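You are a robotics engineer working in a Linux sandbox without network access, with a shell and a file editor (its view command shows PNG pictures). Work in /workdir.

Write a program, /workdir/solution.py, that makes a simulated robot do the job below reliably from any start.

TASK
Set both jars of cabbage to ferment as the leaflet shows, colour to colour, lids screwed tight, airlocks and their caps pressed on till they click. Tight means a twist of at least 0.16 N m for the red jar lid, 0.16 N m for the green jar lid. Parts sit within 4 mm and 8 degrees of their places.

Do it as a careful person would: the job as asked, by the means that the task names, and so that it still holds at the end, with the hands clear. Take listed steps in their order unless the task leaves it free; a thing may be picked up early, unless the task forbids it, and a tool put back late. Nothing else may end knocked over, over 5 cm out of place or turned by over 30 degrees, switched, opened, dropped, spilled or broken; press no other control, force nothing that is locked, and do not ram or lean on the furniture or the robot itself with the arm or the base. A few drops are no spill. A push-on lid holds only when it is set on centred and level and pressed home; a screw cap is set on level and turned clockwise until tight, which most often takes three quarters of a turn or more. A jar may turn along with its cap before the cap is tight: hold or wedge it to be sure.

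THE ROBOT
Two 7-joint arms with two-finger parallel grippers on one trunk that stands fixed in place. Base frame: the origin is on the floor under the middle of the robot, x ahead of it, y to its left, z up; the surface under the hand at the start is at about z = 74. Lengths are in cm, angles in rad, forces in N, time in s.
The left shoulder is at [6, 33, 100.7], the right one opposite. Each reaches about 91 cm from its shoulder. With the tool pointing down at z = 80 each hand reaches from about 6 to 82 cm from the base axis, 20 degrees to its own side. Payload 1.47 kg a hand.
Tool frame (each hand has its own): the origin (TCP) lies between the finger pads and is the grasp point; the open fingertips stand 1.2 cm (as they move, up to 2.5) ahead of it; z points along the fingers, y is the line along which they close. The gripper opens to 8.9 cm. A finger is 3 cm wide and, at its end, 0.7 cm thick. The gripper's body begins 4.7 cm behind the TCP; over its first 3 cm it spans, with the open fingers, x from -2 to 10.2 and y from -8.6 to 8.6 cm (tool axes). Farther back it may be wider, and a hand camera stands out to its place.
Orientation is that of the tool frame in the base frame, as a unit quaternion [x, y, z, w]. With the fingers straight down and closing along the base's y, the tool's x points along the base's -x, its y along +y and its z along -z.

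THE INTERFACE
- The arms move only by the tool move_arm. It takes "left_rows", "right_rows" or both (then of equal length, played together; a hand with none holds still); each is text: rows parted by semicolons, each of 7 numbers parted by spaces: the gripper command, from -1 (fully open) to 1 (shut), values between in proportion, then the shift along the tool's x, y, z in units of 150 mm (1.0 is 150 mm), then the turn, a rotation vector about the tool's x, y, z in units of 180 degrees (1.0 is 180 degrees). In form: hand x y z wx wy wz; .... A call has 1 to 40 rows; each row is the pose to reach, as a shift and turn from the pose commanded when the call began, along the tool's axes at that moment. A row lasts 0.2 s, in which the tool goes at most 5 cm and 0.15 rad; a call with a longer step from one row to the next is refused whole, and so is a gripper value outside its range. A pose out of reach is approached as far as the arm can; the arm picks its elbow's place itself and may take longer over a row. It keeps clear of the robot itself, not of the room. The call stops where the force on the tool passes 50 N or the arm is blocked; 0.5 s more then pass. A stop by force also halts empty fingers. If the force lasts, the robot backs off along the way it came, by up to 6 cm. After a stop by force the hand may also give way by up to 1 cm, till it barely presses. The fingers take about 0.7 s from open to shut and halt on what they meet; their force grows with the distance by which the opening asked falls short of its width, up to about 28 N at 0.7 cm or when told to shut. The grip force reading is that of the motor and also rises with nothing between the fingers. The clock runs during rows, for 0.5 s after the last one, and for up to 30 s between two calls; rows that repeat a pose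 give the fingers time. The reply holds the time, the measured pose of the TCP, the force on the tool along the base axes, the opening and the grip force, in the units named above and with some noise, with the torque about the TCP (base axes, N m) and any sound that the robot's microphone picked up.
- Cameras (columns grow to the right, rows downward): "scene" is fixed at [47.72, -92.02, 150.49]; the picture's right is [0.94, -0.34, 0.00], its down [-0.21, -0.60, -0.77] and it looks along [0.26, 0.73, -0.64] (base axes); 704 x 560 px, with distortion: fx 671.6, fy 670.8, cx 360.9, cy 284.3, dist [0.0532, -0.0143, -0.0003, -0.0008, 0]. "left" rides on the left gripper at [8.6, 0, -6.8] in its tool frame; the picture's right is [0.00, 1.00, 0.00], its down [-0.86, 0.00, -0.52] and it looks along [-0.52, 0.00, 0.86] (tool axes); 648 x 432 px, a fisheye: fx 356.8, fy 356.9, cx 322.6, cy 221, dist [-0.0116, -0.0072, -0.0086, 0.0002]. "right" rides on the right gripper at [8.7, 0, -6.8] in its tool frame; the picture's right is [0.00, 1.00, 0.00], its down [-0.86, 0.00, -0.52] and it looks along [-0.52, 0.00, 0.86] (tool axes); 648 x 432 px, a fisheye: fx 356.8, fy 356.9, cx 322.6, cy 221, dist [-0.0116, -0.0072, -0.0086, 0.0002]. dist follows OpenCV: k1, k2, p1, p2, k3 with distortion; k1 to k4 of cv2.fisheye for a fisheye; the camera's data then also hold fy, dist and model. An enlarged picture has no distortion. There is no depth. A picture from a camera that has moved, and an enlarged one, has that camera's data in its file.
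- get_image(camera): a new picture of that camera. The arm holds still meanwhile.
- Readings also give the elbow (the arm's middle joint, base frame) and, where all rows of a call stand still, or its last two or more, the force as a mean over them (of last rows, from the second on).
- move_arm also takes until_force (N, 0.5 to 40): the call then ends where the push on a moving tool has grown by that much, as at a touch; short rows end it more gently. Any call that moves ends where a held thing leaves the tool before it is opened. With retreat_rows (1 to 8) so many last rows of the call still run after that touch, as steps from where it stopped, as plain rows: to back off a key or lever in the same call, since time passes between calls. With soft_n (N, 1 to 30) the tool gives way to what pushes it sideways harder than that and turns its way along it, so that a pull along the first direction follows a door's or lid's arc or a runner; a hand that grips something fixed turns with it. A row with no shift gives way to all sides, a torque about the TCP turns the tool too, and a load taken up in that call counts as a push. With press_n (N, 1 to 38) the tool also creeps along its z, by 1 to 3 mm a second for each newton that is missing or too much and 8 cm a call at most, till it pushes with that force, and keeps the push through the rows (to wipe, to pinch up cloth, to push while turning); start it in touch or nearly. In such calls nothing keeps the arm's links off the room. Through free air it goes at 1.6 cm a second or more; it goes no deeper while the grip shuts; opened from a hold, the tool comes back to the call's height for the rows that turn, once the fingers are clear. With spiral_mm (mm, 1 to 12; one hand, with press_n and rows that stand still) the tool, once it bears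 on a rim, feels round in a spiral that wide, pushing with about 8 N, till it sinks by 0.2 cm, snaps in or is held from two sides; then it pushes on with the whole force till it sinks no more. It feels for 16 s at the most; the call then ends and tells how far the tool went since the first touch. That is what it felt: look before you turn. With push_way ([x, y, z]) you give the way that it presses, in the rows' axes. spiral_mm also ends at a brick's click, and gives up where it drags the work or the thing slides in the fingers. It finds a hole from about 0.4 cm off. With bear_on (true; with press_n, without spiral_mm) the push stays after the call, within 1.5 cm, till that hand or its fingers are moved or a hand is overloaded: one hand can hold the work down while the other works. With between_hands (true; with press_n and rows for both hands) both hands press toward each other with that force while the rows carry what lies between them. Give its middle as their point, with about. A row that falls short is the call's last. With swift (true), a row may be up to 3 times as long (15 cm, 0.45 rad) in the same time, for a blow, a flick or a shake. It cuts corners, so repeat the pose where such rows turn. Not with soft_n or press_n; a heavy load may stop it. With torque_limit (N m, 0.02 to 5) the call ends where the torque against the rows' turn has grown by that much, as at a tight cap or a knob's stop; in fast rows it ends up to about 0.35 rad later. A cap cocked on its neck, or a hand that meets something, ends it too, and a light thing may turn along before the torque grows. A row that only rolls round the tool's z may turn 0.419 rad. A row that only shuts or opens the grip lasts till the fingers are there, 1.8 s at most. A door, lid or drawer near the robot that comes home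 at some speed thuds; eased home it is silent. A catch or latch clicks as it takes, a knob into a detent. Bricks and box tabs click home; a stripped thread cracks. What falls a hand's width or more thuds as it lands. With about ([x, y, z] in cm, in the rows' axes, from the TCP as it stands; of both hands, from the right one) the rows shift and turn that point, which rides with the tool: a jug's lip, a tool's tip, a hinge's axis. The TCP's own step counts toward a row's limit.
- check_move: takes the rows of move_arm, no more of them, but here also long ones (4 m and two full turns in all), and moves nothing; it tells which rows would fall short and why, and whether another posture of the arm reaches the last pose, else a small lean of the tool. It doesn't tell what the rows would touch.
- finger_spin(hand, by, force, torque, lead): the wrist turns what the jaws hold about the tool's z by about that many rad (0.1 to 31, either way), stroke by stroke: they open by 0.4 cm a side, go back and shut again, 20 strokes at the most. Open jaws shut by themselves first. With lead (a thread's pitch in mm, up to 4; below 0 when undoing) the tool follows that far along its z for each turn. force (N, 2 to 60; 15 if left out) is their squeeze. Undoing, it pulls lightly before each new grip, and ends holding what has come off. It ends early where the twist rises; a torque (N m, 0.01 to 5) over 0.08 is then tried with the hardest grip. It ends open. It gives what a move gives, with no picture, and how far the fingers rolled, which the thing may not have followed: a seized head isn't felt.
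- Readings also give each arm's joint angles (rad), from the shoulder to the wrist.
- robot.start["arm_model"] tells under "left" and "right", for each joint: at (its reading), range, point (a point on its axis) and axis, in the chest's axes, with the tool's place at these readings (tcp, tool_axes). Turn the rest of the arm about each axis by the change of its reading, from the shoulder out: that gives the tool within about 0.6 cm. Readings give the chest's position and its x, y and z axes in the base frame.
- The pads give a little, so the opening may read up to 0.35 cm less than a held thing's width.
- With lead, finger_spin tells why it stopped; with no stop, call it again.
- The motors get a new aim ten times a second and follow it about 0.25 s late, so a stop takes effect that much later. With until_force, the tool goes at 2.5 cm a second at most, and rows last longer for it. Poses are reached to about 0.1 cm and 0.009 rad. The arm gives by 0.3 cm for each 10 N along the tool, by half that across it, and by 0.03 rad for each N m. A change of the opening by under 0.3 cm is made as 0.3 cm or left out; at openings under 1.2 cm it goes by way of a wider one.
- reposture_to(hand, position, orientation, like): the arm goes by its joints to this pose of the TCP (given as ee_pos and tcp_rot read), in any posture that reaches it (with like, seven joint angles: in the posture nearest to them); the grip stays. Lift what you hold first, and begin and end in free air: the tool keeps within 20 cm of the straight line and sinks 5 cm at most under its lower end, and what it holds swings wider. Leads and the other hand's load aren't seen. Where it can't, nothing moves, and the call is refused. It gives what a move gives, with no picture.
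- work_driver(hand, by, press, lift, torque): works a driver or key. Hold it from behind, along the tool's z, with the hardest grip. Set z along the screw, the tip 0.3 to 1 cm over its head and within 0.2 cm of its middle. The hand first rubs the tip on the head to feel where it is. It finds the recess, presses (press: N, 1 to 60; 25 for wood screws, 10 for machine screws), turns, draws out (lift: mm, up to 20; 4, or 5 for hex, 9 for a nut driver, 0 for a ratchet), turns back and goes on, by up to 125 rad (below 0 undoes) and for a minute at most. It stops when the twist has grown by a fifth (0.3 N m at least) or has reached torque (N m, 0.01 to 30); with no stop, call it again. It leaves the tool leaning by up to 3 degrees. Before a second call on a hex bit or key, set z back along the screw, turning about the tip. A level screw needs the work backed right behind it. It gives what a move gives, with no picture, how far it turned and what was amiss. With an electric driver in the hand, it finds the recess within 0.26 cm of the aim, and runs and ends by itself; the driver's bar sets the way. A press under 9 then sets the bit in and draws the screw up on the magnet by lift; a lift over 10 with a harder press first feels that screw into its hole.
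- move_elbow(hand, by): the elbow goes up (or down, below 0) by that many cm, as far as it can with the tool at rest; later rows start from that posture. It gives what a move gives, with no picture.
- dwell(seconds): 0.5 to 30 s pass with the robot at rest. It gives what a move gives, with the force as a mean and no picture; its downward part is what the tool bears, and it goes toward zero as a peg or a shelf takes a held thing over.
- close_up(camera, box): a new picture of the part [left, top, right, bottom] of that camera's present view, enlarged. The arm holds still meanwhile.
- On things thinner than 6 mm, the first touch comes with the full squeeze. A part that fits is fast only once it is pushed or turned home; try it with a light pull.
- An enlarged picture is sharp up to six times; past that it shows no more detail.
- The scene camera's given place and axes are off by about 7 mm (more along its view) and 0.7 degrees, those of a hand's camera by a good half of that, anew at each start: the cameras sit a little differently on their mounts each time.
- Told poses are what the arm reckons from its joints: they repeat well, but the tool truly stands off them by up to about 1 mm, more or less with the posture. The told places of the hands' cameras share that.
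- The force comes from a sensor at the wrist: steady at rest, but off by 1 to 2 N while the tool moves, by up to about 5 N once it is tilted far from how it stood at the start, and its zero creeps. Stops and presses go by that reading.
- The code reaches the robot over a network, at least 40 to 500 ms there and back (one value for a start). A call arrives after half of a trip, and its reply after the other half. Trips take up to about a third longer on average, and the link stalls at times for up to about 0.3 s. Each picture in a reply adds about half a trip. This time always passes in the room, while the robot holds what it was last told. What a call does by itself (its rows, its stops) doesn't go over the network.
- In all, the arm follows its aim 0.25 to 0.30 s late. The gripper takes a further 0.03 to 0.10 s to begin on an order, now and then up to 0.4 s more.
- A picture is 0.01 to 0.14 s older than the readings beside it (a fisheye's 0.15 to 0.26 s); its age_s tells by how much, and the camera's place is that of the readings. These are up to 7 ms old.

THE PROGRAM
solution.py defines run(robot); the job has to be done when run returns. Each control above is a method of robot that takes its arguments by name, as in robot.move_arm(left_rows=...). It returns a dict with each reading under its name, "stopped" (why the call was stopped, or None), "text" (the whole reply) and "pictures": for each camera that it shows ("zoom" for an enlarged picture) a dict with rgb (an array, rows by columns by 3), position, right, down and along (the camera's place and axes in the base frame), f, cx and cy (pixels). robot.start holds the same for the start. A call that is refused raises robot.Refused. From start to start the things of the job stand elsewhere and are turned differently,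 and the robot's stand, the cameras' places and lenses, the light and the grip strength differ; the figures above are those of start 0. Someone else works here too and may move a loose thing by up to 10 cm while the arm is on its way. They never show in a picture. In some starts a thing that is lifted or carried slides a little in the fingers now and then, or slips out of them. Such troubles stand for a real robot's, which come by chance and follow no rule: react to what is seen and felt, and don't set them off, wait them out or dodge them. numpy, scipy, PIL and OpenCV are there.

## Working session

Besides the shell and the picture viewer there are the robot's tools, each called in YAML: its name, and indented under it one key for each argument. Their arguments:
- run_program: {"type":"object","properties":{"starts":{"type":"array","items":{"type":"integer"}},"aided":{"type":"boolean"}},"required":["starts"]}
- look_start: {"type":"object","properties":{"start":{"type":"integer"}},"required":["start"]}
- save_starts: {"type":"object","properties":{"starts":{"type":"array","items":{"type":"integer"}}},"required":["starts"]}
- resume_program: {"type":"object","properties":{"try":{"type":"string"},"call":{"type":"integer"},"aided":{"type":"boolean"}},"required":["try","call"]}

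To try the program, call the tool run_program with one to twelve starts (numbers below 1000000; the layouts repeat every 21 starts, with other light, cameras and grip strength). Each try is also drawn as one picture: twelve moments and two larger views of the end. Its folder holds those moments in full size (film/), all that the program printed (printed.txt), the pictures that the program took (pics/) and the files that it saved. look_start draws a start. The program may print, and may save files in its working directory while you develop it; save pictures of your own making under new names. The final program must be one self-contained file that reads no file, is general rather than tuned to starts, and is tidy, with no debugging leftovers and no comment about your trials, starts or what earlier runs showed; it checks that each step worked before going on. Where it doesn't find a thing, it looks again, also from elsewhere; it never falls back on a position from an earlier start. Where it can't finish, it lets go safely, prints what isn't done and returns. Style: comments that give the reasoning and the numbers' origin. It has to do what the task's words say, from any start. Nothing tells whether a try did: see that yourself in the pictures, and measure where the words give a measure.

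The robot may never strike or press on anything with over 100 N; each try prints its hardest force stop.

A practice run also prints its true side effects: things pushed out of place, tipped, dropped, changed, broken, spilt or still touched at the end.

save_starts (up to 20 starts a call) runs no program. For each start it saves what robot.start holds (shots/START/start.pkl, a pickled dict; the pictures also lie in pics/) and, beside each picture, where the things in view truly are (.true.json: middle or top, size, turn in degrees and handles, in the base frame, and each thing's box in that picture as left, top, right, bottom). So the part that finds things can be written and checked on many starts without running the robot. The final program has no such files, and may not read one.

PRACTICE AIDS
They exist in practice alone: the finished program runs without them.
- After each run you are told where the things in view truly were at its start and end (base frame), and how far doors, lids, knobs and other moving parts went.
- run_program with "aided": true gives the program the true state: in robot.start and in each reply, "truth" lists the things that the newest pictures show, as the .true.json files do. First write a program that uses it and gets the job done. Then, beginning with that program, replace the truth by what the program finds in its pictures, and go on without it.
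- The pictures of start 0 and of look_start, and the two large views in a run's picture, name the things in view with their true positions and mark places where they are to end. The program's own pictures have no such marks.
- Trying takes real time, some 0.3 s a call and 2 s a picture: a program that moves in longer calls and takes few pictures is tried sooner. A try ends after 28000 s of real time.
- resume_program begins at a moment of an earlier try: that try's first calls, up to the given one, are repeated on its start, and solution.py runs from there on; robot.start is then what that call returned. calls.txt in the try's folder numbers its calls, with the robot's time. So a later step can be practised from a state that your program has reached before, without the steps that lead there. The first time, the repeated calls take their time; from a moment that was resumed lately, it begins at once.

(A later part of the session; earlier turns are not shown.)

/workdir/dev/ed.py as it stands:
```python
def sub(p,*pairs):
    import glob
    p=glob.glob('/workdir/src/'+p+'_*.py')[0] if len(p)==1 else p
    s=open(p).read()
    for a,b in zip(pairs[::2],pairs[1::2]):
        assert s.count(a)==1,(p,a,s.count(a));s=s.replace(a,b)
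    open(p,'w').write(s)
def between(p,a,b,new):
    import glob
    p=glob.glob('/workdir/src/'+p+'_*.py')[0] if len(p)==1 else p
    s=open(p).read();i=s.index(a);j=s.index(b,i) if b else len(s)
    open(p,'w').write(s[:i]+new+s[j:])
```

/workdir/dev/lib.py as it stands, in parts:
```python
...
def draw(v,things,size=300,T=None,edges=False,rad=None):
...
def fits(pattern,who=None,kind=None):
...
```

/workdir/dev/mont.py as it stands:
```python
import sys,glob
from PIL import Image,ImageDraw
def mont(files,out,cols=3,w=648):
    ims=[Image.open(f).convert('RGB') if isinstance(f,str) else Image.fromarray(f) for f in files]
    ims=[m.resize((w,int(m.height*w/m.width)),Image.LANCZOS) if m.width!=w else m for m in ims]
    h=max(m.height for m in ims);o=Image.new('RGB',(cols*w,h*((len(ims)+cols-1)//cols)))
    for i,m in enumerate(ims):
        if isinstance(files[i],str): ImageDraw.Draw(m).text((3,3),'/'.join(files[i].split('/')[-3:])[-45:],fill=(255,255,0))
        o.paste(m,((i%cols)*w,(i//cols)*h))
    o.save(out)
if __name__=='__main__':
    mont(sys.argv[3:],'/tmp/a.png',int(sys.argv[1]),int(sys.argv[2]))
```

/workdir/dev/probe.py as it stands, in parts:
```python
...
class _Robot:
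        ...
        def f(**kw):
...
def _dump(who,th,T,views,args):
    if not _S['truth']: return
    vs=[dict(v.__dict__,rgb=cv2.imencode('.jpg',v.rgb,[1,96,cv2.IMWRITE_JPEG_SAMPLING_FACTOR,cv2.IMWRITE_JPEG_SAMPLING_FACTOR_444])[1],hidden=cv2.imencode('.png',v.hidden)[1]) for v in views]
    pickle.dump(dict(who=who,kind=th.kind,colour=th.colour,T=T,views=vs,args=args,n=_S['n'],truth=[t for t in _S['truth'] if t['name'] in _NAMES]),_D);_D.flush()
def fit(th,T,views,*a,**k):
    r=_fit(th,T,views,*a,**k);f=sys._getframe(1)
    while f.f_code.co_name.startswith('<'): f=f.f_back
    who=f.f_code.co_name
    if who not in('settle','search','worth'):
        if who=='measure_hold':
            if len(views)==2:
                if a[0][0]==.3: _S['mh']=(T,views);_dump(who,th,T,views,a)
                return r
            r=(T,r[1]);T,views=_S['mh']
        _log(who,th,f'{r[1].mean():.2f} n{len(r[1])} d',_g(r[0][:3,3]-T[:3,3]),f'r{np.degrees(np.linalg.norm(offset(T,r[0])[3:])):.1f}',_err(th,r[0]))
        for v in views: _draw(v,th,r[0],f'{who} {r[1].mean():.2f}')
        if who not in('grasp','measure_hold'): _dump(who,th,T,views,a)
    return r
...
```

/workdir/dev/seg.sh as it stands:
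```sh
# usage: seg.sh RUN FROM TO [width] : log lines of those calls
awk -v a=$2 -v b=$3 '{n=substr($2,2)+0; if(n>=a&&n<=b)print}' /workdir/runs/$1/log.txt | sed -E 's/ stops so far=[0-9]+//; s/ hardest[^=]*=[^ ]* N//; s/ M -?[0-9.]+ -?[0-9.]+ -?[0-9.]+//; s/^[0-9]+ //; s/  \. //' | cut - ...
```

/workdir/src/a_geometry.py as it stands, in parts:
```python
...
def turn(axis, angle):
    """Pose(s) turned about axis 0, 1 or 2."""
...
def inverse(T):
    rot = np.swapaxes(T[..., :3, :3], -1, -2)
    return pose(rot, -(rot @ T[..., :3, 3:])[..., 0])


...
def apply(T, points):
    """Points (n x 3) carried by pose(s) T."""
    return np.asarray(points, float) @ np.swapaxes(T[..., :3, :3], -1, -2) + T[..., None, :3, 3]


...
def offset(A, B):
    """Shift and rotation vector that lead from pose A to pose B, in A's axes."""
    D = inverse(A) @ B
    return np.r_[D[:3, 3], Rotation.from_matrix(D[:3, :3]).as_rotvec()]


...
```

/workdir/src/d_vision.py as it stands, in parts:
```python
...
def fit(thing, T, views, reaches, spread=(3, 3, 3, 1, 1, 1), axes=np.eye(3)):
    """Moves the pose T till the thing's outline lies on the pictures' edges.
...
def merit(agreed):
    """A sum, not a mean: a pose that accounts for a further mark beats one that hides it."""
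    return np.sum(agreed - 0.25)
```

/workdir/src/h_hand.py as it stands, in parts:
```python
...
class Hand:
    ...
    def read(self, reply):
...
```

run_program:
  starts: [72,73,74,75,76,77,78,79,80,81,82,83]
  aided: true

```text
start 72: the program ran to its end; ended at 865 s after 466 calls; force stops 1, the hardest at 50 N; side effects: none; picture: runs/025_start72/film.png
truly, at the start (base frame, cm): jar stand middle [64.2, -7.6, 75.6], turned -90.0 degrees; red cabbage jar middle [52.4, -1.2, 80.8], turned 116.0 degrees; glass weight middle [76.9, 34.7, 76.4], turned -171.0 degrees; airlock float middle [64.5, 20.5, 77.5], turned -90.0 degrees; white cabbage jar middle [76.1, 0.9, 80.8], turned -95.0 degrees; glass weight middle [76.1, -35.2, 76.4], turned -15.0 degrees; airlock float middle [60.5, -36.2, 77.5], turned -91.0 degrees; red jar lid middle [48.4, -33.7, 76.9], turned -70.0 degrees; red airlock middle [46.2, 28.1, 75.6], turned 83.0 degrees; red airlock cap middle [58.1, -28.8, 76.3], turned 132.0 degrees; green jar lid middle [53.6, -14.2, 75.3], turned 2.0 degrees; green airlock middle [60.6, -56.9, 75.6], turned -150.0 degrees; green airlock cap middle [60.3, 35.9, 74.7], turned -15.0 degrees; fermenting set left board middle [63.5, 20.5, 74.8], turned -90.0 degrees; fermenting set right board middle [59.5, -36.2, 74.8], turned -91.0 degrees
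truly, at the end (base frame, cm): jar stand middle [64.0, -7.6, 75.6], turned -92.0 degrees; red cabbage jar middle [64.3, -1.4, 82.0], turned 88.0 degrees; glass weight middle [64.0, -13.9, 87.0], turned -168.0 degrees; white cabbage jar middle [63.8, -13.9, 82.0], turned -94.0 degrees; glass weight middle [64.4, -1.5, 87.0], turned -29.0 degrees; red jar lid middle [64.3, -1.4, 88.8], turned 25.0 degrees; red airlock middle [64.3, -1.5, 92.6], turned 86.0 degrees; red airlock cap middle [64.3, -1.5, 95.8], turned -115.0 degrees; green jar lid middle [63.8, -13.9, 88.8], turned -26.0 degrees; green airlock middle [63.8, -13.9, 92.6], turned -63.0 degrees; green airlock cap middle [63.8, -13.9, 95.8], turned -71.0 degrees
Both jars are set up.

start 73: the program ran to its end; ended at 803 s after 418 calls; force stops 0; side effects: none; picture: runs/025_start73/film.png
truly, at the start (base frame, cm): jar stand middle [63.7, 6.6, 75.6], turned -81.0 degrees; red cabbage jar middle [71.0, 59.1, 77.0], turned -176.0 degrees; glass weight middle [73.4, 31.6, 77.1], turned 125.0 degrees; airlock float middle [61.9, 35.9, 77.5], turned -88.0 degrees; white cabbage jar middle [70.0, -12.7, 82.4], turned -15.0 degrees; glass weight middle [45.6, 0.3, 75.5], turned -134.0 degrees; airlock float middle [64.5, -23.5, 77.5], turned -90.0 degrees; red jar lid middle [50.8, -14.0, 76.9], turned 61.0 degrees; red airlock middle [81.0, 39.2, 75.6], turned -108.0 degrees; red airlock cap middle [76.9, -39.5, 74.7], turned 47.0 degrees; green jar lid middle [46.8, 33.6, 76.9], turned 66.0 degrees; green airlock middle [45.9, -30.8, 75.8], turned -149.0 degrees; green airlock cap middle [44.9, 17.5, 74.7], turned -126.0 degrees; fermenting set right board middle [63.5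, -23.5, 74.8], turned -90.0 degrees; fermenting set left board middle [60.9, 35.9, 74.8], turned -88.0 degrees
truly, at the end (base frame, cm): jar stand middle [63.7, 6.6, 75.6], turned -82.0 degrees; red cabbage jar middle [62.8, 12.7, 82.0], turned 98.0 degrees; glass weight middle [64.6, 0.4, 87.0], turned 127.0 degrees; white cabbage jar middle [64.6, 0.4, 82.0], turned -84.0 degrees; glass weight middle [62.8, 12.7, 87.0], turned -141.0 degrees; red jar lid middle [62.8, 12.7, 88.8], turned 113.0 degrees; red airlock middle [62.8, 12.7, 92.6], turned -61.0 degrees; red airlock cap middle [62.8, 12.7, 95.8], turned 129.0 degrees; green jar lid middle [64.6, 0.4, 88.8], turned 85.0 degrees; green airlock middle [64.6, 0.4, 92.6], turned -81.0 degrees; green airlock cap middle [64.6, 0.4, 95.8], turned -136.0 degrees
Setback: the red airlock slipped out of the fingers.
Both jars are set up.

start 74: the program ran to its end; ended at 840 s after 419 calls; force stops 0; side effects: none; picture: runs/025_start74/film.png
truly, at the start (base frame, cm): jar stand middle [65.8, -10.3, 75.6], turned -94.0 degrees; red cabbage jar middle [58.2, 44.7, 77.5], turned 1.0 degrees; glass weight middle [57.2, 8.5, 77.1], turned 41.0 degrees; airlock float middle [62.1, 20.3, 77.5], turned -90.0 degrees; white cabbage jar middle [72.0, -63.3, 77.5], turned -6.0 degrees; glass weight middle [57.0, -52.3, 77.1], turned 37.0 degrees; airlock float middle [60.8, -40.3, 77.5], turned -87.0 degrees; red jar lid middle [69.0, -33.2, 76.9], turned -51.0 degrees; red airlock middle [82.7, 26.0, 75.6], turned -58.0 degrees; red airlock cap middle [47.6, -18.4, 74.7], turned 19.0 degrees; green jar lid middle [45.6, 9.6, 76.4], turned -148.0 degrees; green airlock middle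 [64.7, -60.5, 75.6], turned 93.0 degrees; green airlock cap middle [43.8, 24.3, 74.7], turned -79.0 degrees; fermenting set left board middle [61.1, 20.3, 74.8], turned -90.0 degrees; fermenting set right board middle [59.8, -40.3, 74.8], turned -87.0 degrees
truly, at the end (base frame, cm): jar stand middle [65.7, -10.3, 75.6], turned -96.0 degrees; red cabbage jar middle [66.3, -4.0, 82.0], turned 84.0 degrees; glass weight middle [66.3, -4.0, 87.0], turned 26.0 degrees; white cabbage jar middle [65.0, -16.5, 82.0], turned 84.0 degrees; glass weight middle [65.1, -16.5, 87.0], turned 40.0 degrees; red jar lid middle [66.3, -4.0, 88.8], turned -28.0 degrees; red airlock middle [66.3, -4.0, 92.6], turned -137.0 degrees; red airlock cap middle [66.3, -4.0, 95.8], turned 25.0 degrees; green jar lid middle [65.0, -16.5, 88.8], turned -168.0 degrees; green airlock middle [65.0, -16.5, 92.6], turned 144.0 degrees; green airlock cap middle [65.0, -16.5, 95.8], turned -76.0 degrees
Both jars are set up.

start 75: the program ran to its end; ended at 795 s after 402 calls; force stops 0; side effects: none; picture: runs/025_start75/film.png
truly, at the start (base frame, cm): jar stand middle [65.3, -4.9, 75.6], turned -86.0 degrees; red cabbage jar middle [69.3, 34.6, 82.4], turned -144.0 degrees; glass weight middle [48.1, 3.6, 75.5], turned 162.0 degrees; airlock float middle [61.2, 27.6, 77.5], turned -89.0 degrees; white cabbage jar middle [60.5, -41.1, 82.4], turned 157.0 degrees; glass weight middle [73.2, -48.9, 76.4], turned 161.0 degrees; airlock float middle [63.2, -34.1, 77.5], turned -93.0 degrees; red jar lid middle [43.9, -38.0, 75.3], turned 61.0 degrees; red airlock middle [54.4, 10.5, 75.6], turned -101.0 degrees; red airlock cap middle [76.0, -19.7, 74.7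], turned -38.0 degrees; green jar lid middle [50.2, -7.9, 75.3], turned -115.0 degrees; green airlock middle [70.9, -41.4, 78.1], turned -93.0 degrees; green airlock cap middle [57.0, 20.9, 76.3], turned 83.0 degrees; fermenting set right board middle [62.2, -34.0, 74.8], turned -93.0 degrees; fermenting set left board middle [60.2, 27.6, 74.8], turned -89.0 degrees
truly, at the end (base frame, cm): jar stand middle [65.2, -4.9, 75.6], turned -88.0 degrees; red cabbage jar middle [65.1, 1.2, 82.0], turned -88.0 degrees; glass weight middle [65.2, 1.2, 87.0], turned 152.0 degrees; white cabbage jar middle [65.4, -11.2, 82.0], turned -89.0 degrees; glass weight middle [65.5, -11.2, 87.0], turned -134.0 degrees; red jar lid middle [65.1, 1.2, 88.8], turned 97.0 degrees; red airlock middle [65.1, 1.2, 92.6], turned -41.0 degrees; red airlock cap middle [65.1, 1.2, 95.8], turned -36.0 degrees; green jar lid middle [65.4, -11.2, 88.8], turned -129.0 degrees; green airlock middle [65.4, -11.2, 92.6], turned -57.0 degrees; green airlock cap middle [65.4, -11.2, 95.8], turned 59.0 degrees
Both jars are set up.

start 76: the program ran to its end; ended at 1067 s after 466 calls; force stops 0; side effects: none; picture: runs/025_start76/film.png
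truly, at the start (base frame, cm): jar stand middle [67.5, -16.0, 75.6], turned -86.0 degrees; red cabbage jar middle [60.7, 38.0, 77.0], turned 101.0 degrees; glass weight middle [56.5, 16.6, 77.1], turned 87.0 degrees; airlock float middle [64.5, 15.5, 77.5], turned -90.0 degrees; white cabbage jar middle [60.0, -52.1, 82.4], turned -101.0 degrees; glass weight middle [51.6, -54.5, 77.1], turned 94.0 degrees; airlock float middle [64.5, -43.5, 77.5], turned -90.0 degrees; red jar lid middle [49.1, -35.0, 76.9], turned -7.0 degrees; red airlock middle [73.0, 35.5, 75.6], turned 101.0 degrees; red airlock cap middle [72.6, -54.0, 76.3], turned 29.0 degrees; green jar lid middle [80.0, 19.4, 76.3], turned 144.0 degrees; green airlock middle [45.1, -44.8, 75.6], turned 126.0 degrees; green airlock cap middle [49.7, -10.4, 74.7], turned -169.0 degrees; fermenting set left board middle [63.5, 15.5, 74.8], turned -90.0 degrees; folded green t-shirt middle [59.1, -81.9, 79.2], turned -90.0 degrees
truly, at the end (base frame, cm): jar stand middle [67.4, -15.9, 75.6], turned -89.0 degrees; red cabbage jar middle [67.2, -9.6, 82.0], turned -88.0 degrees; glass weight middle [67.3, -9.5, 87.0], turned 49.0 degrees; airlock float middle [67.1, -9.6, 93.1], turned -114.0 degrees; white cabbage jar middle [67.6, -22.1, 82.0], turned -91.0 degrees; glass weight middle [67.7, -22.1, 87.0], turned 164.0 degrees; red jar lid middle [67.2, -9.6, 88.8], turned 54.0 degrees; red airlock middle [67.2, -9.6, 92.6], turned 73.0 degrees; red airlock cap middle [67.2, -9.6, 95.8], turned 47.0 degrees; green jar lid middle [67.6, -22.1, 88.8], turned 130.0 degrees; green airlock middle [67.6, -22.1, 92.6], turned -74.0 degrees; green airlock cap middle [67.6, -22.1, 95.8], turned -124.0 degrees
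Setback: the weight has moved.
Both jars are set up.

start 77: the program ran to its end; ended at 785 s after 434 calls; force stops 0; side effects: none; picture: runs/025_start77/film.png
truly, at the start (base frame, cm): jar stand middle [64.6, 6.5, 75.6], turned -83.0 degrees; red cabbage jar middle [72.7, 28.6, 82.4], turned 7.0 degrees; glass weight middle [53.6, 9.2, 75.5], turned 94.0 degrees; airlock float middle [64.3, 39.3, 77.5], turned -91.0 degrees; white cabbage jar middle [86.1, -23.5, 77.0], turned 3.0 degrees; glass weight middle [59.5, -30.2, 77.1], turned -106.0 degrees; airlock float middle [62.3, -22.4, 77.5], turned -91.0 degrees; red jar lid middle [48.6, -17.7, 76.9], turned -167.0 degrees; red airlock middle [75.1, 19.7, 75.6], turned 88.0 degrees; red airlock cap middle [61.4, -37.2, 74.7], turned 27.0 degrees; green jar lid middle [64.7, 27.1, 76.9], turned -3.0 degrees; green airlock middle [77.3, -40.4, 75.6], turned 89.0 degrees; green airlock cap middle [49.0, 18.1, 74.7], turned 16.0 degrees; fermenting set right board middle [61.3, -22.4, 74.8], turned -91.0 degrees; fermenting set left board middle [63.3, 39.3, 74.8], turned -91.0 degrees
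truly, at the end (base frame, cm): jar stand middle [64.6, 6.5, 75.6], turned -83.0 degrees; red cabbage jar middle [63.9, 12.7, 82.0], turned -84.0 degrees; glass weight middle [63.9, 12.7, 87.0], turned 128.0 degrees; white cabbage jar middle [65.4, 0.5, 82.0], turned 95.0 degrees; glass weight middle [65.3, 0.6, 87.0], turned -128.0 degrees; red jar lid middle [63.9, 12.7, 88.8], turned -112.0 degrees; red airlock middle [63.9, 12.7, 92.6], turned 71.0 degrees; red airlock cap middle [63.9, 12.7, 95.8], turned 159.0 degrees; green jar lid middle [65.4, 0.5, 88.8], turned -29.0 degrees; green airlock middle [65.4, 0.5, 92.6], turned -78.0 degrees; green airlock cap middle [65.4, 0.5, 95.8], turned -23.0 degrees
Setback: the float has moved.
Both jars are set up.

start 78: the program ran to its end; ended at 933 s after 459 calls; force stops 0; side effects: none; picture: runs/025_start78/film.png
truly, at the start (base frame, cm): jar stand middle [62.5, -12.2, 75.6], turned -103.0 degrees; red cabbage jar middle [50.1, 11.9, 82.4], turned 55.0 degrees; glass weight middle [44.8, 1.6, 75.5], turned 140.0 degrees; airlock float middle [63.3, 19.9, 77.5], turned -92.0 degrees; white cabbage jar middle [85.1, -38.9, 77.0], turned -95.0 degrees; glass weight middle [74.7, -27.2, 76.3], turned -175.0 degrees; airlock float middle [62.1, -41.3, 77.5], turned -94.0 degrees; red jar lid middle [61.5, -55.4, 76.4], turned 51.0 degrees; red airlock middle [86.0, 25.9, 75.6], turned 166.0 degrees; red airlock cap middle [54.7, -31.6, 76.3], turned -64.0 degrees; green jar lid middle [62.1, 30.2, 76.9], turned -71.0 degrees; green airlock middle [87.4, -55.4, 75.6], turned -4.0 degrees; green airlock cap middle [44.4, -6.8, 74.7], turned -53.0 degrees; fermenting set right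 board middle [61.1, -41.2, 74.8], turned -94.0 degrees; fermenting set left board middle [62.3, 19.9, 74.8], turned -92.0 degrees
truly, at the end (base frame, cm): jar stand middle [62.3, -12.3, 75.6], turned -105.0 degrees; red cabbage jar middle [63.9, -6.2, 82.0], turned 75.0 degrees; glass weight middle [64.1, -6.1, 87.0], turned 164.0 degrees; airlock float middle [63.9, -6.1, 93.1], turned -88.0 degrees; white cabbage jar middle [60.6, -18.2, 82.0], turned -107.0 degrees; glass weight middle [60.7, -18.3, 87.0], turned -166.0 degrees; red jar lid middle [63.9, -6.2, 88.8], turned 70.0 degrees; red airlock middle [63.9, -6.2, 92.6], turned 106.0 degrees; red airlock cap middle [63.9, -6.2, 95.8], turned -119.0 degrees; green jar lid middle [60.6, -18.2, 88.8], turned -121.0 degrees; green airlock middle [60.6, -18.2, 92.6], turned -29.0 degrees; green airlock cap middle [60.6, -18.2, 95.8], turned -51.0 degrees
Setback: the red airlock slipped out of the fingers.
Both jars are set up.

start 79: the program ran to its end; ended at 1003 s after 556 calls; force stops 0; side effects: none; picture: runs/025_start79/film.png
truly, at the start (base frame, cm): jar stand middle [65.5, -0.5, 75.6], turned -92.0 degrees; red cabbage jar middle [50.1, 42.7, 82.4], turned 91.0 degrees; glass weight middle [73.1, 30.0, 77.1], turned 80.0 degrees; airlock float middle [62.0, 30.2, 77.5], turned -92.0 degrees; white cabbage jar middle [62.8, -52.3, 78.1], turned 7.0 degrees; glass weight middle [69.0, -18.6, 77.1], turned -6.0 degrees; airlock float middle [64.8, -29.4, 77.5], turned -87.0 degrees; red jar lid middle [49.6, 2.0, 75.3], turned 107.0 degrees; red airlock middle [80.3, 42.1, 75.6], turned -97.0 degrees; red airlock cap middle [49.5, -42.4, 75.7], turned -9.0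 degrees; green jar lid middle [54.8, 24.2, 76.9], turned -21.0 degrees; green airlock middle [85.2, -25.0, 75.6], turned 95.0 degrees; green airlock cap middle [65.3, 44.4, 75.5], turned 74.0 degrees; fermenting set left board middle [61.0, 30.2, 74.8], turned -92.0 degrees; fermenting set right board middle [63.8, -29.5, 74.8], turned -87.0 degrees
truly, at the end (base frame, cm): jar stand middle [65.5, -0.6, 75.6], turned -93.0 degrees; red cabbage jar middle [65.8, 5.6, 82.0], turned 85.0 degrees; glass weight middle [65.2, -6.7, 87.0], turned -22.0 degrees; white cabbage jar middle [65.1, -6.7, 82.0], turned 86.0 degrees; glass weight middle [65.7, 5.6, 87.0], turned 9.0 degrees; red jar lid middle [65.8, 5.6, 88.8], turned 118.0 degrees; red airlock middle [65.8, 5.6, 92.6], turned -132.0 degrees; red airlock cap middle [65.8, 5.6, 95.8], turned 119.0 degrees; green jar lid middle [65.1, -6.7, 88.8], turned 24.0 degrees; green airlock middle [65.1, -6.7, 92.6], turned -151.0 degrees; green airlock cap middle [65.1, -6.7, 95.8], turned -26.0 degrees
Setback: the weight slipped out of the fingers.
Setback: the weight has moved.
Both jars are set up.

start 80: the program ran to its end; ended at 983 s after 475 calls; force stops 0; side effects: none; picture: runs/025_start80/film.png
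truly, at the start (base frame, cm): jar stand middle [64.8, -3.0, 75.6], turned -93.0 degrees; red cabbage jar middle [70.5, 41.9, 80.8], turned 129.0 degrees; glass weight middle [76.6, 11.1, 76.4], turned -97.0 degrees; airlock float middle [65.1, 25.6, 77.5], turned -91.0 degrees; white cabbage jar middle [64.4, -47.0, 82.4], turned -104.0 degrees; glass weight middle [67.4, -28.4, 77.1], turned 15.0 degrees; airlock float middle [63.7, -34.5, 77.5], turned -86.0 degrees; red jar lid middle [46.3, -35.1, 76.4], turned -109.0 degrees; red airlock middle [46.4, 29.4, 75.6], turned -79.0 degrees; red airlock cap middle [49.8, -12.4, 74.7], turned 42.0 degrees; green jar lid middle [52.5, -1.8, 75.3], turned 132.0 degrees; green airlock middle [76.6, -8.9, 75.6], turned -44.0 degrees; green airlock cap middle [50.1, 38.9, 75.7], turned 160.0 degrees; fermenting set left board middle [64.1, 25.6, 74.8], turned -91.0 degrees; fermenting set right board middle [62.7, -34.6, 74.8], turned -86.0 degrees
truly, at the end (base frame, cm): jar stand middle [64.8, -3.0, 75.6], turned -95.0 degrees; red cabbage jar middle [65.3, 3.2, 82.0], turned 86.0 degrees; glass weight middle [65.4, 3.3, 87.0], turned 147.0 degrees; white cabbage jar middle [64.2, -9.2, 82.0], turned -95.0 degrees; glass weight middle [64.4, -9.2, 87.0], turned 26.0 degrees; red jar lid middle [65.3, 3.2, 88.8], turned 36.0 degrees; red airlock middle [65.3, 3.2, 92.6], turned 117.0 degrees; red airlock cap middle [65.3, 3.2, 95.8], turned 75.0 degrees; green jar lid middle [64.2, -9.2, 88.8], turned 95.0 degrees; green airlock middle [64.2, -9.2, 92.6], turned 103.0 degrees; green airlock cap middle [64.2, -9.2, 95.8], turned 33.0 degrees
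Setback: the green airlock has moved.
Both jars are set up.

start 81: the program ran to its end; ended at 902 s after 454 calls; force stops 0; side effects: none; picture: runs/025_start81/film.png
truly, at the start (base frame, cm): jar stand middle [65.8, -4.5, 75.6], turned -110.0 degrees; red cabbage jar middle [67.8, 45.9, 80.8], turned -31.0 degrees; glass weight middle [51.1, -4.7, 75.5], turned 109.0 degrees; airlock float middle [64.2, 28.9, 77.5], turned -91.0 degrees; white cabbage jar middle [90.3, -42.7, 77.5], turned -92.0 degrees; glass weight middle [45.1, -24.8, 75.5], turned -60.0 degrees; airlock float middle [64.7, -34.5, 77.5], turned -91.0 degrees; red jar lid middle [54.4, -30.5, 76.9], turned 100.0 degrees; red airlock middle [72.3, 35.8, 78.1], turned -91.0 degrees; red airlock cap middle [70.6, -31.8, 76.3], turned -162.0 degrees; green jar lid middle [48.5, 8.5, 75.3], turned 17.0 degrees; green airlock middle [65.9, -49.2, 75.6], turned -83.0 degrees; green airlock cap middle [69.7, 25.4, 76.3], turned 21.0 degrees; fermenting set left board middle [63.2, 28.9, 74.8], turned -91.0 degrees; folded green t-shirt middle [59.1, -71.9, 79.2], turned -90.0 degrees; folded grey t-shirt middle [59.7, -72.5, 77.1], turned -89.0 degrees
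truly, at the end (base frame, cm): jar stand middle [66.0, -4.5, 75.6], turned -111.0 degrees; red cabbage jar middle [68.2, 1.3, 82.0], turned -110.0 degrees; glass weight middle [68.2, 1.4, 87.0], turned 146.0 degrees; white cabbage jar middle [63.7, -10.4, 82.0], turned 68.0 degrees; glass weight middle [63.8, -10.5, 87.0], turned 23.0 degrees; red jar lid middle [68.2, 1.3, 88.8], turned -168.0 degrees; red airlock middle [68.2, 1.3, 92.6], turned -130.0 degrees; red airlock cap middle [68.2, 1.3, 95.8], turned -115.0 degrees; green jar lid middle [63.7, -10.4, 88.8], turned -17.0 degrees; green airlock middle [63.7, -10.4, 92.6], turned 127.0 degrees; green airlock cap middle [63.7, -10.4, 95.8], turned -39.0 degrees
Both jars are set up.

start 82: the program ran to its end; ended at 843 s after 466 calls; force stops 0; side effects: none; picture: runs/025_start82/film.png
truly, at the start (base frame, cm): jar stand middle [63.5, 4.9, 75.6], turned -87.0 degrees; red cabbage jar middle [60.1, 46.6, 82.4], turned -162.0 degrees; glass weight middle [52.5, 28.2, 77.1], turned -122.0 degrees; airlock float middle [62.2, 34.2, 77.5], turned -95.0 degrees; white cabbage jar middle [58.3, -27.5, 82.4], turned -180.0 degrees; glass weight middle [47.2, -22.0, 76.5], turned 109.0 degrees; airlock float middle [64.5, -23.5, 77.5], turned -90.0 degrees; red jar lid middle [60.6, -39.9, 75.3], turned -47.0 degrees; red airlock middle [83.8, 42.8, 75.6], turned 79.0 degrees; red airlock cap middle [45.1, -14.6, 74.7], turned -5.0 degrees; green jar lid middle [46.7, 46.6, 76.3], turned 112.0 degrees; green airlock middle [76.5, -1.4, 75.6], turned 17.0 degrees; green airlock cap middle [74.9, 32.9, 76.3], turned -97.0 degrees; fermenting set left board middle [61.2, 34.3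, 74.8], turned -95.0 degrees; fermenting set right board middle [63.5, -23.5, 74.8], turned -90.0 degrees
truly, at the end (base frame, cm): jar stand middle [63.4, 4.8, 75.6], turned -90.0 degrees; red cabbage jar middle [63.4, 10.9, 82.0], turned 90.0 degrees; glass weight middle [63.5, 10.8, 87.0], turned 180.0 degrees; white cabbage jar middle [63.4, -1.5, 82.0], turned -91.0 degrees; glass weight middle [63.5, -1.6, 87.0], turned 135.0 degrees; red jar lid middle [63.4, 10.9, 88.8], turned 56.0 degrees; red airlock middle [63.4, 10.9, 92.6], turned -62.0 degrees; red airlock cap middle [63.4, 10.9, 95.8], turned 14.0 degrees; green jar lid middle [63.4, -1.5, 88.8], turned -75.0 degrees; green airlock middle [63.4, -1.5, 92.6], turned -134.0 degrees; green airlock cap middle [63.4, -1.5, 95.8], turned -150.0 degrees
Setback: the float has moved.
Both jars are set up.

start 83: the program ran to its end; ended at 1062 s after 493 calls; force stops 0; side effects: none; picture: runs/025_start83/film.png
truly, at the start (base frame, cm): jar stand middle [60.7, -3.0, 75.6], turned -95.0 degrees; red cabbage jar middle [47.0, 7.3, 80.8], turned -107.0 degrees; glass weight middle [70.7, 18.5, 77.1], turned -48.0 degrees; airlock float middle [63.0, 28.5, 77.5], turned -89.0 degrees; white cabbage jar middle [70.9, -32.1, 82.4], turned 73.0 degrees; glass weight middle [63.1, -44.4, 77.1], turned 173.0 degrees; airlock float middle [64.2, -32.5, 77.5], turned -92.0 degrees; red jar lid middle [45.1, -36.8, 75.3], turned 146.0 degrees; red airlock middle [72.1, 1.1, 75.6], turned 118.0 degrees; red airlock cap middle [56.0, -31.2, 76.3], turned 49.0 degrees; green jar lid middle [47.5, 38.3, 76.9], turned 92.0 degrees; green airlock middle [66.3, -53.2, 75.6],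 turned -126.0 degrees; green airlock cap middle [59.2, 34.1, 76.3], turned -29.0 degrees; fermenting set left board middle [62.0, 28.5, 74.8], turned -89.0 degrees
truly, at the end (base frame, cm): jar stand middle [60.7, -3.0, 75.6], turned -95.0 degrees; red cabbage jar middle [61.3, 3.2, 82.0], turned -96.0 degrees; glass weight middle [61.3, 3.2, 87.0], turned -50.0 degrees; airlock float middle [63.0, 28.5, 77.5], turned -89.0 degrees; white cabbage jar middle [60.2, -9.2, 82.0], turned 85.0 degrees; glass weight middle [60.3, -9.3, 87.0], turned -156.0 degrees; airlock float middle [64.2, -32.5, 77.5], turned -92.0 degrees; red jar lid middle [61.3, 3.2, 88.8], turned -178.0 degrees; red airlock middle [61.3, 3.2, 92.6], turned -121.0 degrees; red airlock cap middle [56.0, -31.2, 76.3], turned 49.0 degrees; green jar lid middle [60.2, -9.2, 88.8], turned 58.0 degrees; green airlock middle [60.1, -3.9, 80.7], turned -61.0 degrees; green airlock cap middle [59.2, 34.1, 76.3], turned -29.0 degrees; fermenting set right board middle [63.2, -32.4, 74.8], turned -92.0 degrees; fermenting set leaflet middle [91.9, -1.6, 87.3], turned -92.0 degrees; fermenting set left board middle [62.1, 28.5, 74.8], turned -89.0 degrees
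Setback: the red airlock did not click.
Setback: the green airlock did not click.
Setback: there is no way to take the green airlock.
Setback: there is no way to take the green airlock.
Setback: there is no way to take the green airlock.
Setback: there is no way to take the green airlock.
```

```bash
cd /workdir; awk '/==== STEP airlock/{p=1} /no way/{p=0} p' runs/025_start83/log.txt | sed -E 's/ stops so far=[0-9]+//; s/ M -?[0-9.]+ -?[0-9.]+ -?[0-9.]+//; s/^[0-9]+ //; s/  \. //' | grep -v " repo " | awk '/STEP airlock green/{g++} g>=1' | awk '/sight_base/{p=1} p' | cut -c1-120 | head -64
```

```text
c303 sight_base green lid 0.84 n147 d 0.09 -0.04 0.14 r1.7 at 60.1 -9.3 89.0 t0 err 0.07 -0.02 0.16 t0
c303 sight_base green lid 0.84 n147 d -1.01 -0.04 0.14 r9.3 at 60.1 -9.3 89.0 t0 err 0.07 -0.02 0.16 t0
c303 sight_base green lid 0.83 n146 d -0.46 -0.99 0.14 r9.6 at 60.1 -9.3 89.0 t0 err 0.07 -0.02 0.16 t0
c303 sight_base green lid 0.09 n152 d 0.24 0.06 -0.08 r3.5 at 59.7 -8.3 88.7 t0 err -0.33 1.03 -0.06 t0
c303 sight_base green lid 0.10 n139 d -0.14 0.10 -0.02 r4.7 at 58.7 -9.2 88.8 t0 err -1.26 0.12 -0.00 t0
c303 sight_base green lid 0.13 n122 d -0.02 -0.29 0.01 r2.6 at 59.4 -10.5 88.8 t0 err -0.59 -1.23 0.03 t0
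c303 sight_base green lid 0.12 n138 d -0.07 0.35 -0.04 r8.4 at 60.5 -9.9 88.8 t0 err 0.46 -0.58 -0.02 t0
c305 measure_hold green airlock 0.96 n23 d -0.51 0.81 0.04 r7.0 at 47.7 -12.8 99.5 t7 err -0.16 0.36 0.02 t0
c308 r move 54.36 -17.25 98.28 F 0.9 -0.2 0.0 w 3.2
c309 sight_base green lid 0.86 n144 d -0.02 -0.02 0.14 r2.4 at 60.1 -9.3 89.0 t0 err 0.05 -0.04 0.16 t0
c309 sight_base green lid 0.11 n136 d -0.24 -0.01 -0.03 r2.3 at 60.9 -9.3 88.8 t0 err 0.93 -0.03 -0.01 t0
c309 sight_base green lid 0.50 n143 d -0.53 -0.92 0.08 r2.5 at 60.1 -9.3 88.9 t0 err 0.09 0.02 0.10 t0
c309 sight_base green lid 0.12 n145 d 0.11 -0.35 -0.04 r9.7 at 59.6 -8.7 88.8 t0 err -0.37 0.59 -0.02 t0
c309 sight_base green lid 0.49 n144 d 0.96 0.00 0.01 r18.2 at 59.9 -9.3 88.8 t0 err -0.07 -0.01 0.03 t0
c309 sight_base green lid 0.20 n144 d 0.31 0.71 -0.10 r7.4 at 59.8 -9.6 88.7 t0 err -0.17 -0.26 -0.08 t0
c309 sight_base green lid 0.09 n137 d -0.06 0.26 0.01 r7.9 at 60.6 -10.0 88.8 t0 err 0.56 -0.71 0.03 t0
c311 measure_hold green airlock 0.98 n23 d -0.08 0.02 0.05 r0.3 at 54.0 -15.4 96.4 t0 err -0.03 0.32 0.00 t7
c312 r move 60.52 -11.15 96.31 F 0.6 -0.2 0.2 w 3.2
c313 r move 60.54 -11.19 95.93 F 0.8 -0.3 0.1 w 3.2
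c314 r move 60.55 -11.20 95.53 F 0.9 -0.4 0.9 w 3.2 un=3 stopped=FORCE
c315 r move 60.55 -11.18 95.53 F -0.2 -0.3 5.0 w 3.2
c316 r move 60.54 -11.21 95.54 F 0.8 -0.3 0.7 w 3.2 un=5 stopped=FORCE
c317 r move 60.51 -11.18 95.91 F 0.8 0.0 0.3 w 3.2
c318 r move 66.30 -13.31 96.29 F 0.9 -0.2 0.1 w 3.2
c320 r move 52.12 -13.25 98.34 F 0.7 -0.1 -0.1 w 3.2
c321 sight_base green lid 0.84 n143 d 0.03 0.00 0.14 r1.4 at 60.1 -9.3 89.0 t0 err 0.08 -0.04 0.16 t0
c321 sight_base green lid 0.82 n139 d -1.07 0.00 0.13 r12.5 at 60.1 -9.3 89.0 t0 err 0.08 -0.03 0.15 t0
c321 sight_base green lid 0.12 n139 d -0.25 -0.37 -0.07 r8.7 at 60.3 -8.8 88.7 t0 err 0.35 0.55 -0.05 t0
c321 sight_base green lid 0.10 n145 d -0.08 -0.03 0.01 r4.2 at 59.4 -8.4 88.8 t0 err -0.58 0.89 0.03 t0
c321 sight_base green lid 0.12 n140 d -0.24 0.07 0.01 r0.8 at 58.7 -9.3 88.8 t0 err -1.28 0.03 0.03 t0
c321 sight_base green lid 0.11 n141 d 0.22 0.29 0.00 r3.5 at 59.7 -10.0 88.8 t0 err -0.28 -0.69 0.02 t0
c321 sight_base green lid 0.18 n134 d -0.20 0.60 -0.07 r18.6 at 60.4 -9.7 88.8 t0 err 0.40 -0.39 -0.05 t0
c323 measure_hold green airlock 0.98 n23 d 0.02 -0.06 0.02 r0.1 at 51.9 -11.4 96.5 t0 err -0.08 0.38 -0.02 t7
c324 r move 60.38 -11.16 96.31 F 0.7 -0.2 0.1 w 3.2
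c325 r move 60.36 -11.15 95.92 F 0.9 -0.2 0.1 w 3.2
c326 r move 60.33 -11.11 95.53 F 1.0 -0.2 0.7 w 3.2 un=3 stopped=FORCE
c327 r move 60.39 -11.14 95.54 F -0.5 -0.3 4.8 w 3.2
c328 r move 60.37 -11.15 95.53 F 0.5 -0.1 0.7 w 3.2 un=5 stopped=FORCE
c329 r move 60.32 -11.17 95.84 F 0.8 -0.3 -0.3 w 3.2
c330 r move 60.58 -11.12 95.93 F 0.7 -0.2 -0.2 w 3.2
c331 r move 60.56 -11.16 95.53 F 0.9 -0.1 0.6 w 3.2 un=3 stopped=FORCE
c332 r move 60.57 -11.17 95.53 F -0.2 -0.6 4.8 w 3.2
c333 r move 60.62 -11.20 95.54 F 0.7 0.0 0.5 w 3.2 un=5 stopped=FORCE
c334 r move 60.60 -11.19 95.87 F 0.9 -0.2 -0.1 w 3.2
c335 r move 60.32 -10.92 95.92 F 0.8 -0.3 -0.2 w 3.2
c336 r move 60.35 -10.95 95.51 F 1.0 -0.2 0.7 w 3.2 un=3 stopped=FORCE
c337 r move 60.40 -10.93 95.51 F -0.2 -1.3 4.7 w 3.2
c338 r move 60.40 -10.98 95.50 F 0.4 -0.1 0.6 w 3.2 un=5 stopped=FORCE
c339 r move 60.26 -10.89 95.88 F 0.7 -0.3 0.0 w 3.2
c340 r move 60.23 -11.00 95.93 F 0.9 -0.2 -0.3 w 3.2
c341 r move 60.03 -11.06 95.91 F 0.7 -0.4 0.1 w 3.2
c342 r move 60.07 -11.02 95.53 F 1.1 -0.2 0.6 w 3.2 un=3 stopped=FORCE
c343 r move 60.11 -11.06 95.52 F 1.2 0.0 3.3 w 3.2
c344 r move 60.13 -11.06 95.52 F 0.9 -0.1 0.6 w 3.2 un=5 stopped=FORCE
c345 r move 60.12 -11.05 95.91 F 0.7 -0.2 -0.1 w 3.2
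c346 r move 60.03 -11.29 95.90 F 0.7 -0.1 -0.2 w 3.2
c347 r move 60.23 -11.36 95.90 F 0.8 -0.2 -0.2 w 3.2
c348 r move 60.01 -11.26 95.87 F 0.9 -0.1 -0.2 w 3.2
c349 r move 60.04 -11.29 95.50 F 0.8 -0.1 0.6 w 3.2 un=3 stopped=FORCE
c350 r move 60.07 -11.26 95.51 F -1.1 -0.7 5.2 w 3.2
c351 r move 60.09 -11.29 95.50 F 1.1 0.0 0.3 w 3.2 un=5 stopped=FORCE
c352 r move 60.05 -11.28 95.95 F 0.6 -0.3 -0.2 w 3.2
c353 r move 60.43 -11.44 95.83 F 0.8 -0.2 -0.1 w 3.2
c354 r move 60.41 -11.43 95.52 F 0.8 -0.3 0.4 w 3.2 un=3 stopped=FORCE
```

```bash
cd /workdir; grep -B12 -A4 -m1 "passed\|stops so far=1" runs/025_start72/log.txt | sed -E 's/ M -?[0-9.]+ -?[0-9.]+ -?[0-9.]+//; s/^[0-9]+ //; s/  \. //' | cut -c1-130
```

```text
c271 l move 64.75 0.02 94.62 F -2.4 3.4 21.8 w 3.08
c272 l move 64.73 -0.04 94.68 F 0.7 1.4 0.9 w 3.08
c273 l move 64.72 -0.03 94.67 F 0.5 1.0 -0.3 w 4.81
c274 l move 65.90 3.47 98.23 F 0.4 0.8 -0.4 w 4.81
c275 l repo 62.55 8.98 113.68 F 0.2 1.2 -0.2 w 4.81
c276 l repo 64.33 -1.21 99.59 F -0.3 0.5 0.1 w 4.81
c277 l move 64.32 -1.20 99.55 F -0.2 0.3 0.0 w 2.39
c278 l move 64.31 -1.17 98.96 F 0.0 0.5 0.0 w 2.39
c279 l move 64.30 -1.19 98.74 F -0.7 0.8 4.5 w 2.43
c280 l move 64.31 -1.21 98.72 F -1.2 1.3 11.4 w 2.43
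c281 l move 64.21 -1.19 98.77 F -4.4 2.8 19.7 w 1.92
c282 l move 64.22 -1.17 98.67 F -4.4 2.4 24.8 w 2.13
c283 l move 64.26 -1.12 98.68 F 0.6 0.0 2.5 w 1.96 stopped= the force on the tool passed its limit at 50 N  heard=snap stops so fa
c284 l move 64.26 -1.27 99.35 F 0.0 0.3 0.1 w 2.43 stops so far=1, the hardest at 50 N
c285 l move 64.25 -1.26 99.39 F -0.3 0.5 -0.2 w 4.45 stops so far=1, the hardest at 50 N
c286 l move 64.26 -1.24 99.86 F -0.3 0.2 -0.1 w 4.45 stops so far=1, the hardest at 50 N
c287 sits red airlock 0.57 n36 d 0.07 0.11 0.01 r10.6 at 64.3 -1.3 92.5 t2 err 0.00 0.21 -0.06 t0
```

```bash
cd /workdir; python3 - <<'E'
exec(open('/workdir/dev/ed.py').read())
s=open('/workdir/dev/probe.py').read()
if "_S['sg']" not in s:
  sub('/workdir/dev/probe.py',"""        if who=='measure_hold':
""","""        if who=='sight_base':
            _S['sg']=_S.get('sg',[])+[r]
            if len(_S['sg'])<7: return r
            last,T=r,th.T;r=max(_S.pop('sg'),key=lambda f:f[1].mean()-.03*np.linalg.norm(f[0]-T))
        if who=='measure_hold':
""","""_dump(who,th,T,views,a)
    return r
def settle""","""_dump(who,th,T,views,a)
    return last if who=='sight_base' else r
def settle""")
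E
awk '/==== STEP airlock red/{p=1} /no way/{p=0} p' runs/025_start83/log.txt | sed -E 's/ stops so far=[0-9]+//; s/ M -?[0-9.]+ -?[0-9.]+ -?[0-9.]+//; s/^[0-9]+ //; s/  \. //' > /tmp/l.txt; grep -E "STEP|PLAN|measure_hold|SETB|locate|grasp|heard" /tmp/l.txt | cut -c1-120;  grep -B22 -m1 "did not click" /tmp/l.txt | cut -c1-90
```

```text
c201 ==== STEP airlock red
c206 locate red airlock 0.79 d -0.2 0.2 0.0 at 61.7 21.3 77.2 t90 err -0.03 0.06 -0.00 t90
c206 PLAN red airlock left tilt 30 hold 60 w3.2 open 4.8 final True cost 0.8
c209 grasp red airlock 0.70 n36 d 0.03 -0.04 -0.04 r0.1 at 61.7 21.2 77.2 t90 err -0.00 0.02 -0.04 t90
c219 measure_hold red airlock 0.76 n26 d -0.04 0.01 0.03 r0.5 at 53.2 -4.9 94.5 t1 err 0.04 -0.05 0.02 t1
c225 measure_hold red airlock 0.80 n24 d -0.02 -0.04 0.01 r0.3 at 51.3 13.2 96.4 t0 err -0.01 -0.04 -0.00 t0
c245 SETBACK the red airlock did not click
c245 ==== STEP airlock red
c249 PLAN red airlock left tilt 0 hold 0 w3.2 open 4.8 final True cost 0.0
c253 grasp red airlock 0.53 n36 d -0.04 0.01 0.04 r0.1 at 61.2 3.3 92.6 t0 err -0.12 0.06 -0.12 t0
c263 measure_hold red airlock 0.82 n20 d 0.02 -0.06 0.12 r0.3 at 61.2 -4.9 94.5 t0 err -0.02 0.04 -0.05 t0
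c282 l move 61.16 3.33 98.67 F -1.5 2.6 32.1 w 2.12 heard=snap
c287 ==== STEP airlock green
c292 locate green airlock 0.92 d -0.0 -0.0 0.0 at 66.2 -53.3 75.6 t90 err -0.15 -0.07 -0.00 t90
c292 PLAN green airlock right tilt 30 hold 60 w3.2 open 4.8 final True cost 1.0
c295 grasp green airlock 0.71 n36 d -0.03 -0.04 -0.04 r0.2 at 66.1 -53.3 75.6 t90 err -0.18 -0.10 -0.03 t90
c305 measure_hold green airlock 0.96 n23 d -0.51 0.81 0.04 r7.0 at 47.7 -12.8 99.5 t7 err -0.16 0.36 0.02 t0
c311 measure_hold green airlock 0.98 n23 d -0.08 0.02 0.05 r0.3 at 54.0 -15.4 96.4 t0 err -0.03 0.32 0.00 t7
c323 measure_hold green airlock 0.98 n23 d 0.02 -0.06 0.02 r0.1 at 51.9 -11.4 96.5 t0 err -0.08 0.38 -0.02 t7
c363 measure_hold green airlock 0.93 n23 d -0.07 0.05 -0.02 r0.3 at 56.0 -15.3 94.4 t0 err -0.05 0.38 0.00 t7
c402 r move 60.03 -11.44 94.77 F 0.8 -0.4 0.0 w 4.8 heard=thud
c424 SETBACK the green airlock did not click
c424 ==== STEP airlock green
c436 locate green airlock 0.06 d 0.1 -0.6 1.8 at 59.9 -10.3 94.7 t13 err -0.20 -6.36 13.97 t180
c441 locate green airlock 0.14 d 0.3 0.6 0.7 at 60.0 31.7 78.8 t76 err -0.07 35.56 -1.92 t180
c470 locate green airlock 0.56 d 0.2 -0.1 1.7 at 60.1 -4.0 80.8 t179 err 0.01 -0.13 0.08 t180
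c470 PLAN green airlock None
c223 sight_base red lid 0.22 n158 d 0.05 0.55 -0.20 r2.5 at 61.8 2.8 88.6 t0 err 0.62 -0.3
c225 measure_hold red airlock 0.80 n24 d -0.02 -0.04 0.01 r0.3 at 51.3 13.2 96.4 t0 err -0
c226 l move 60.45 1.94 96.18 F 0.0 -1.0 0.7 w 3.12
c227 l move 60.40 1.94 95.65 F 0.4 -1.1 0.6 w 3.12
c228 l move 60.41 1.95 94.40 F 0.3 -0.8 1.7 w 3.12 un=3 stopped=FORCE
c229 l move 60.43 1.94 94.38 F -0.9 -0.9 9.8 w 3.12
c230 l move 60.42 1.92 94.36 F -1.7 -0.2 18.0 w 3.12
c231 l move 60.41 1.92 94.33 F -2.0 0.2 23.6 w 3.12
c232 l move 60.42 1.99 94.39 F 1.0 -1.9 2.0 w 3.12
c233 l move 60.42 2.00 94.39 F 0.3 -1.3 1.0 w 4.8
c234 l move 58.17 -1.48 96.82 F -0.2 -1.0 0.5 w 4.8
c235 l repo 53.95 1.29 116.66 F 0.5 -1.2 0.6 w 4.8
c236 l repo 61.20 3.24 99.52 F 0.0 -1.0 0.1 w 4.8
c237 l move 61.20 3.22 99.45 F -0.2 -1.0 -0.3 w 2.44
c238 l move 61.18 3.21 98.88 F 0.0 -1.1 0.4 w 2.44
c239 l move 61.21 3.18 98.83 F -1.1 -0.6 6.2 w 2.44
c240 l move 61.22 3.18 98.80 F -1.7 0.0 13.0 w 2.44
c241 l move 61.20 3.27 98.81 F -3.1 0.5 19.4 w 2.24
c242 l move 61.11 3.26 98.83 F -0.2 -0.8 2.2 w 2.37 stopped= the held thing left the tool;
c243 l move 61.21 3.27 99.30 F 0.0 -0.9 -0.5 w 2.37
c244 l move 61.20 3.24 99.31 F -0.1 -0.9 -0.2 w 4.45
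c245 l move 61.23 3.21 102.35 F -0.4 -1.2 0.0 w 4.45
c245 SETBACK the red airlock did not click
```

```bash
cd /workdir; awk '{n=substr($1,2)+0; if(n>=393&&n<=404)print}' /tmp/l.txt | cut -c1-100; cat > /tmp/t1.py <<'E'
exec(open('dev/lib.py').read())
for d in fits('025_start83','measure_hold','airlock'):
    if d['n']!=305: continue
    thing,views=d['thing'],d['views'];H=views[0].carrier;axes=H[:3,:3];before=inverse(H)@thing.T;t=d['true']
    def show(n,T):
        seen=[fit(thing,T,[view],(0.12,))[1] for view in views];swing=np.linalg.norm(offset(thing.T,T)[3:])
        print(n,[(len(a),round(merit(a),1)) for a in seen],'worth %.1f'%(sum(max(merit(a),0) for a in seen)-.6*swing*len(seen[0])),'rot(tool)',np.degrees(axes.T@thing.T[:3,:3]@offset(thing.T,T)[3:]).round(1),'err',(apply(T,[thing.middle])[0]-t['centre']).round(2))
    T=fit(thing,thing.T,views,(0.3,0.2,0.12),[0.2]*3+[0.02]*3,axes)[0];R=(0.9,0.6,0.4,0.2,0.12);show('prior',thing.T);show('tight',T)
    for s in(0,-.45,.45): show('swing',fit(thing,H@turn(1,s)@before,views,R,(0.8,0.2,0.8,0.02,0.2,0.02),axes)[0])
    F=fit(thing,thing.T,views,R,(.5,.2,.5,.3,.3,.3),axes)[0];show('free',F)
    mont([draw(v,thing,220,T=x,edges=True) for x in(T,F) for v in views],'/tmp/a.png',4,220)
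E
python3 /tmp/t1.py
```

```text
c393 r move 59.98 -10.98 95.90 F 0.5 -0.3 -0.1 w 3.2
c394 r move 60.05 -11.48 95.94 F 0.9 -0.3 -0.2 w 3.2
c395 r move 60.08 -11.58 95.41 F 0.6 -1.0 0.2 w 3.2 un=3 stopped=FORCE
c396 r move 60.02 -11.51 95.22 F 1.0 -1.3 0.2 w 3.2
c397 r move 60.06 -11.52 94.75 F 0.1 -1.3 0.1 w 3.2 un=5 stopped=FORCE
c398 r move 60.09 -11.52 94.75 F -1.5 -3.4 9.1 w 3.2
c399 r move 60.13 -11.62 94.76 F -4.0 -4.3 18.5 w 3.2
c400 r move 59.99 -11.65 94.71 F -2.5 -4.2 21.2 w 3.2
c401 r move 60.04 -11.45 94.77 F 1.0 -1.3 0.7 w 3.2
c402 r move 60.03 -11.44 94.77 F 0.8 -0.4 0.0 w 4.8 heard=thud
c403 r move 60.54 -15.29 97.75 F 0.7 -0.1 -0.1 w 4.8
c404 r repo 60.96 -19.37 112.78 F 0.8 -0.2 0.1 w 4.8
prior [(24, np.float64(10.1)), (20, np.float64(-2.7))] worth 10.1 rot(tool) [0. 0. 0.] err [ 0.12 -0.09  0.01]
tight [(25, np.float64(12.7)), (21, np.float64(2.1))] worth 14.8 rot(tool) [ 0.1 -0.2  0.2] err [ 0.06 -0.02  0.1 ]
swing [(25, np.float64(12.3)), (21, np.float64(2.1))] worth 14.1 rot(tool) [-0.2  0.8 -0.3] err [0.05 0.03 0.13]
swing [(25, np.float64(9.3)), (18, np.float64(6.2))] worth 12.8 rot(tool) [  0.1 -10.1  -0.1] err [ 0.3  -0.43  0.15]
swing [(24, np.float64(16.8)), (30, np.float64(1.4))] worth 11.8 rot(tool) [ 0.1 25.5  0.2] err [-0.68  1.21  0.37]
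free [(24, np.float64(10.5)), (21, np.float64(-0.8))] worth 9.1 rot(tool) [-1.1 -0.8 -5.5] err [0.32 0.08 0.2 ]
```

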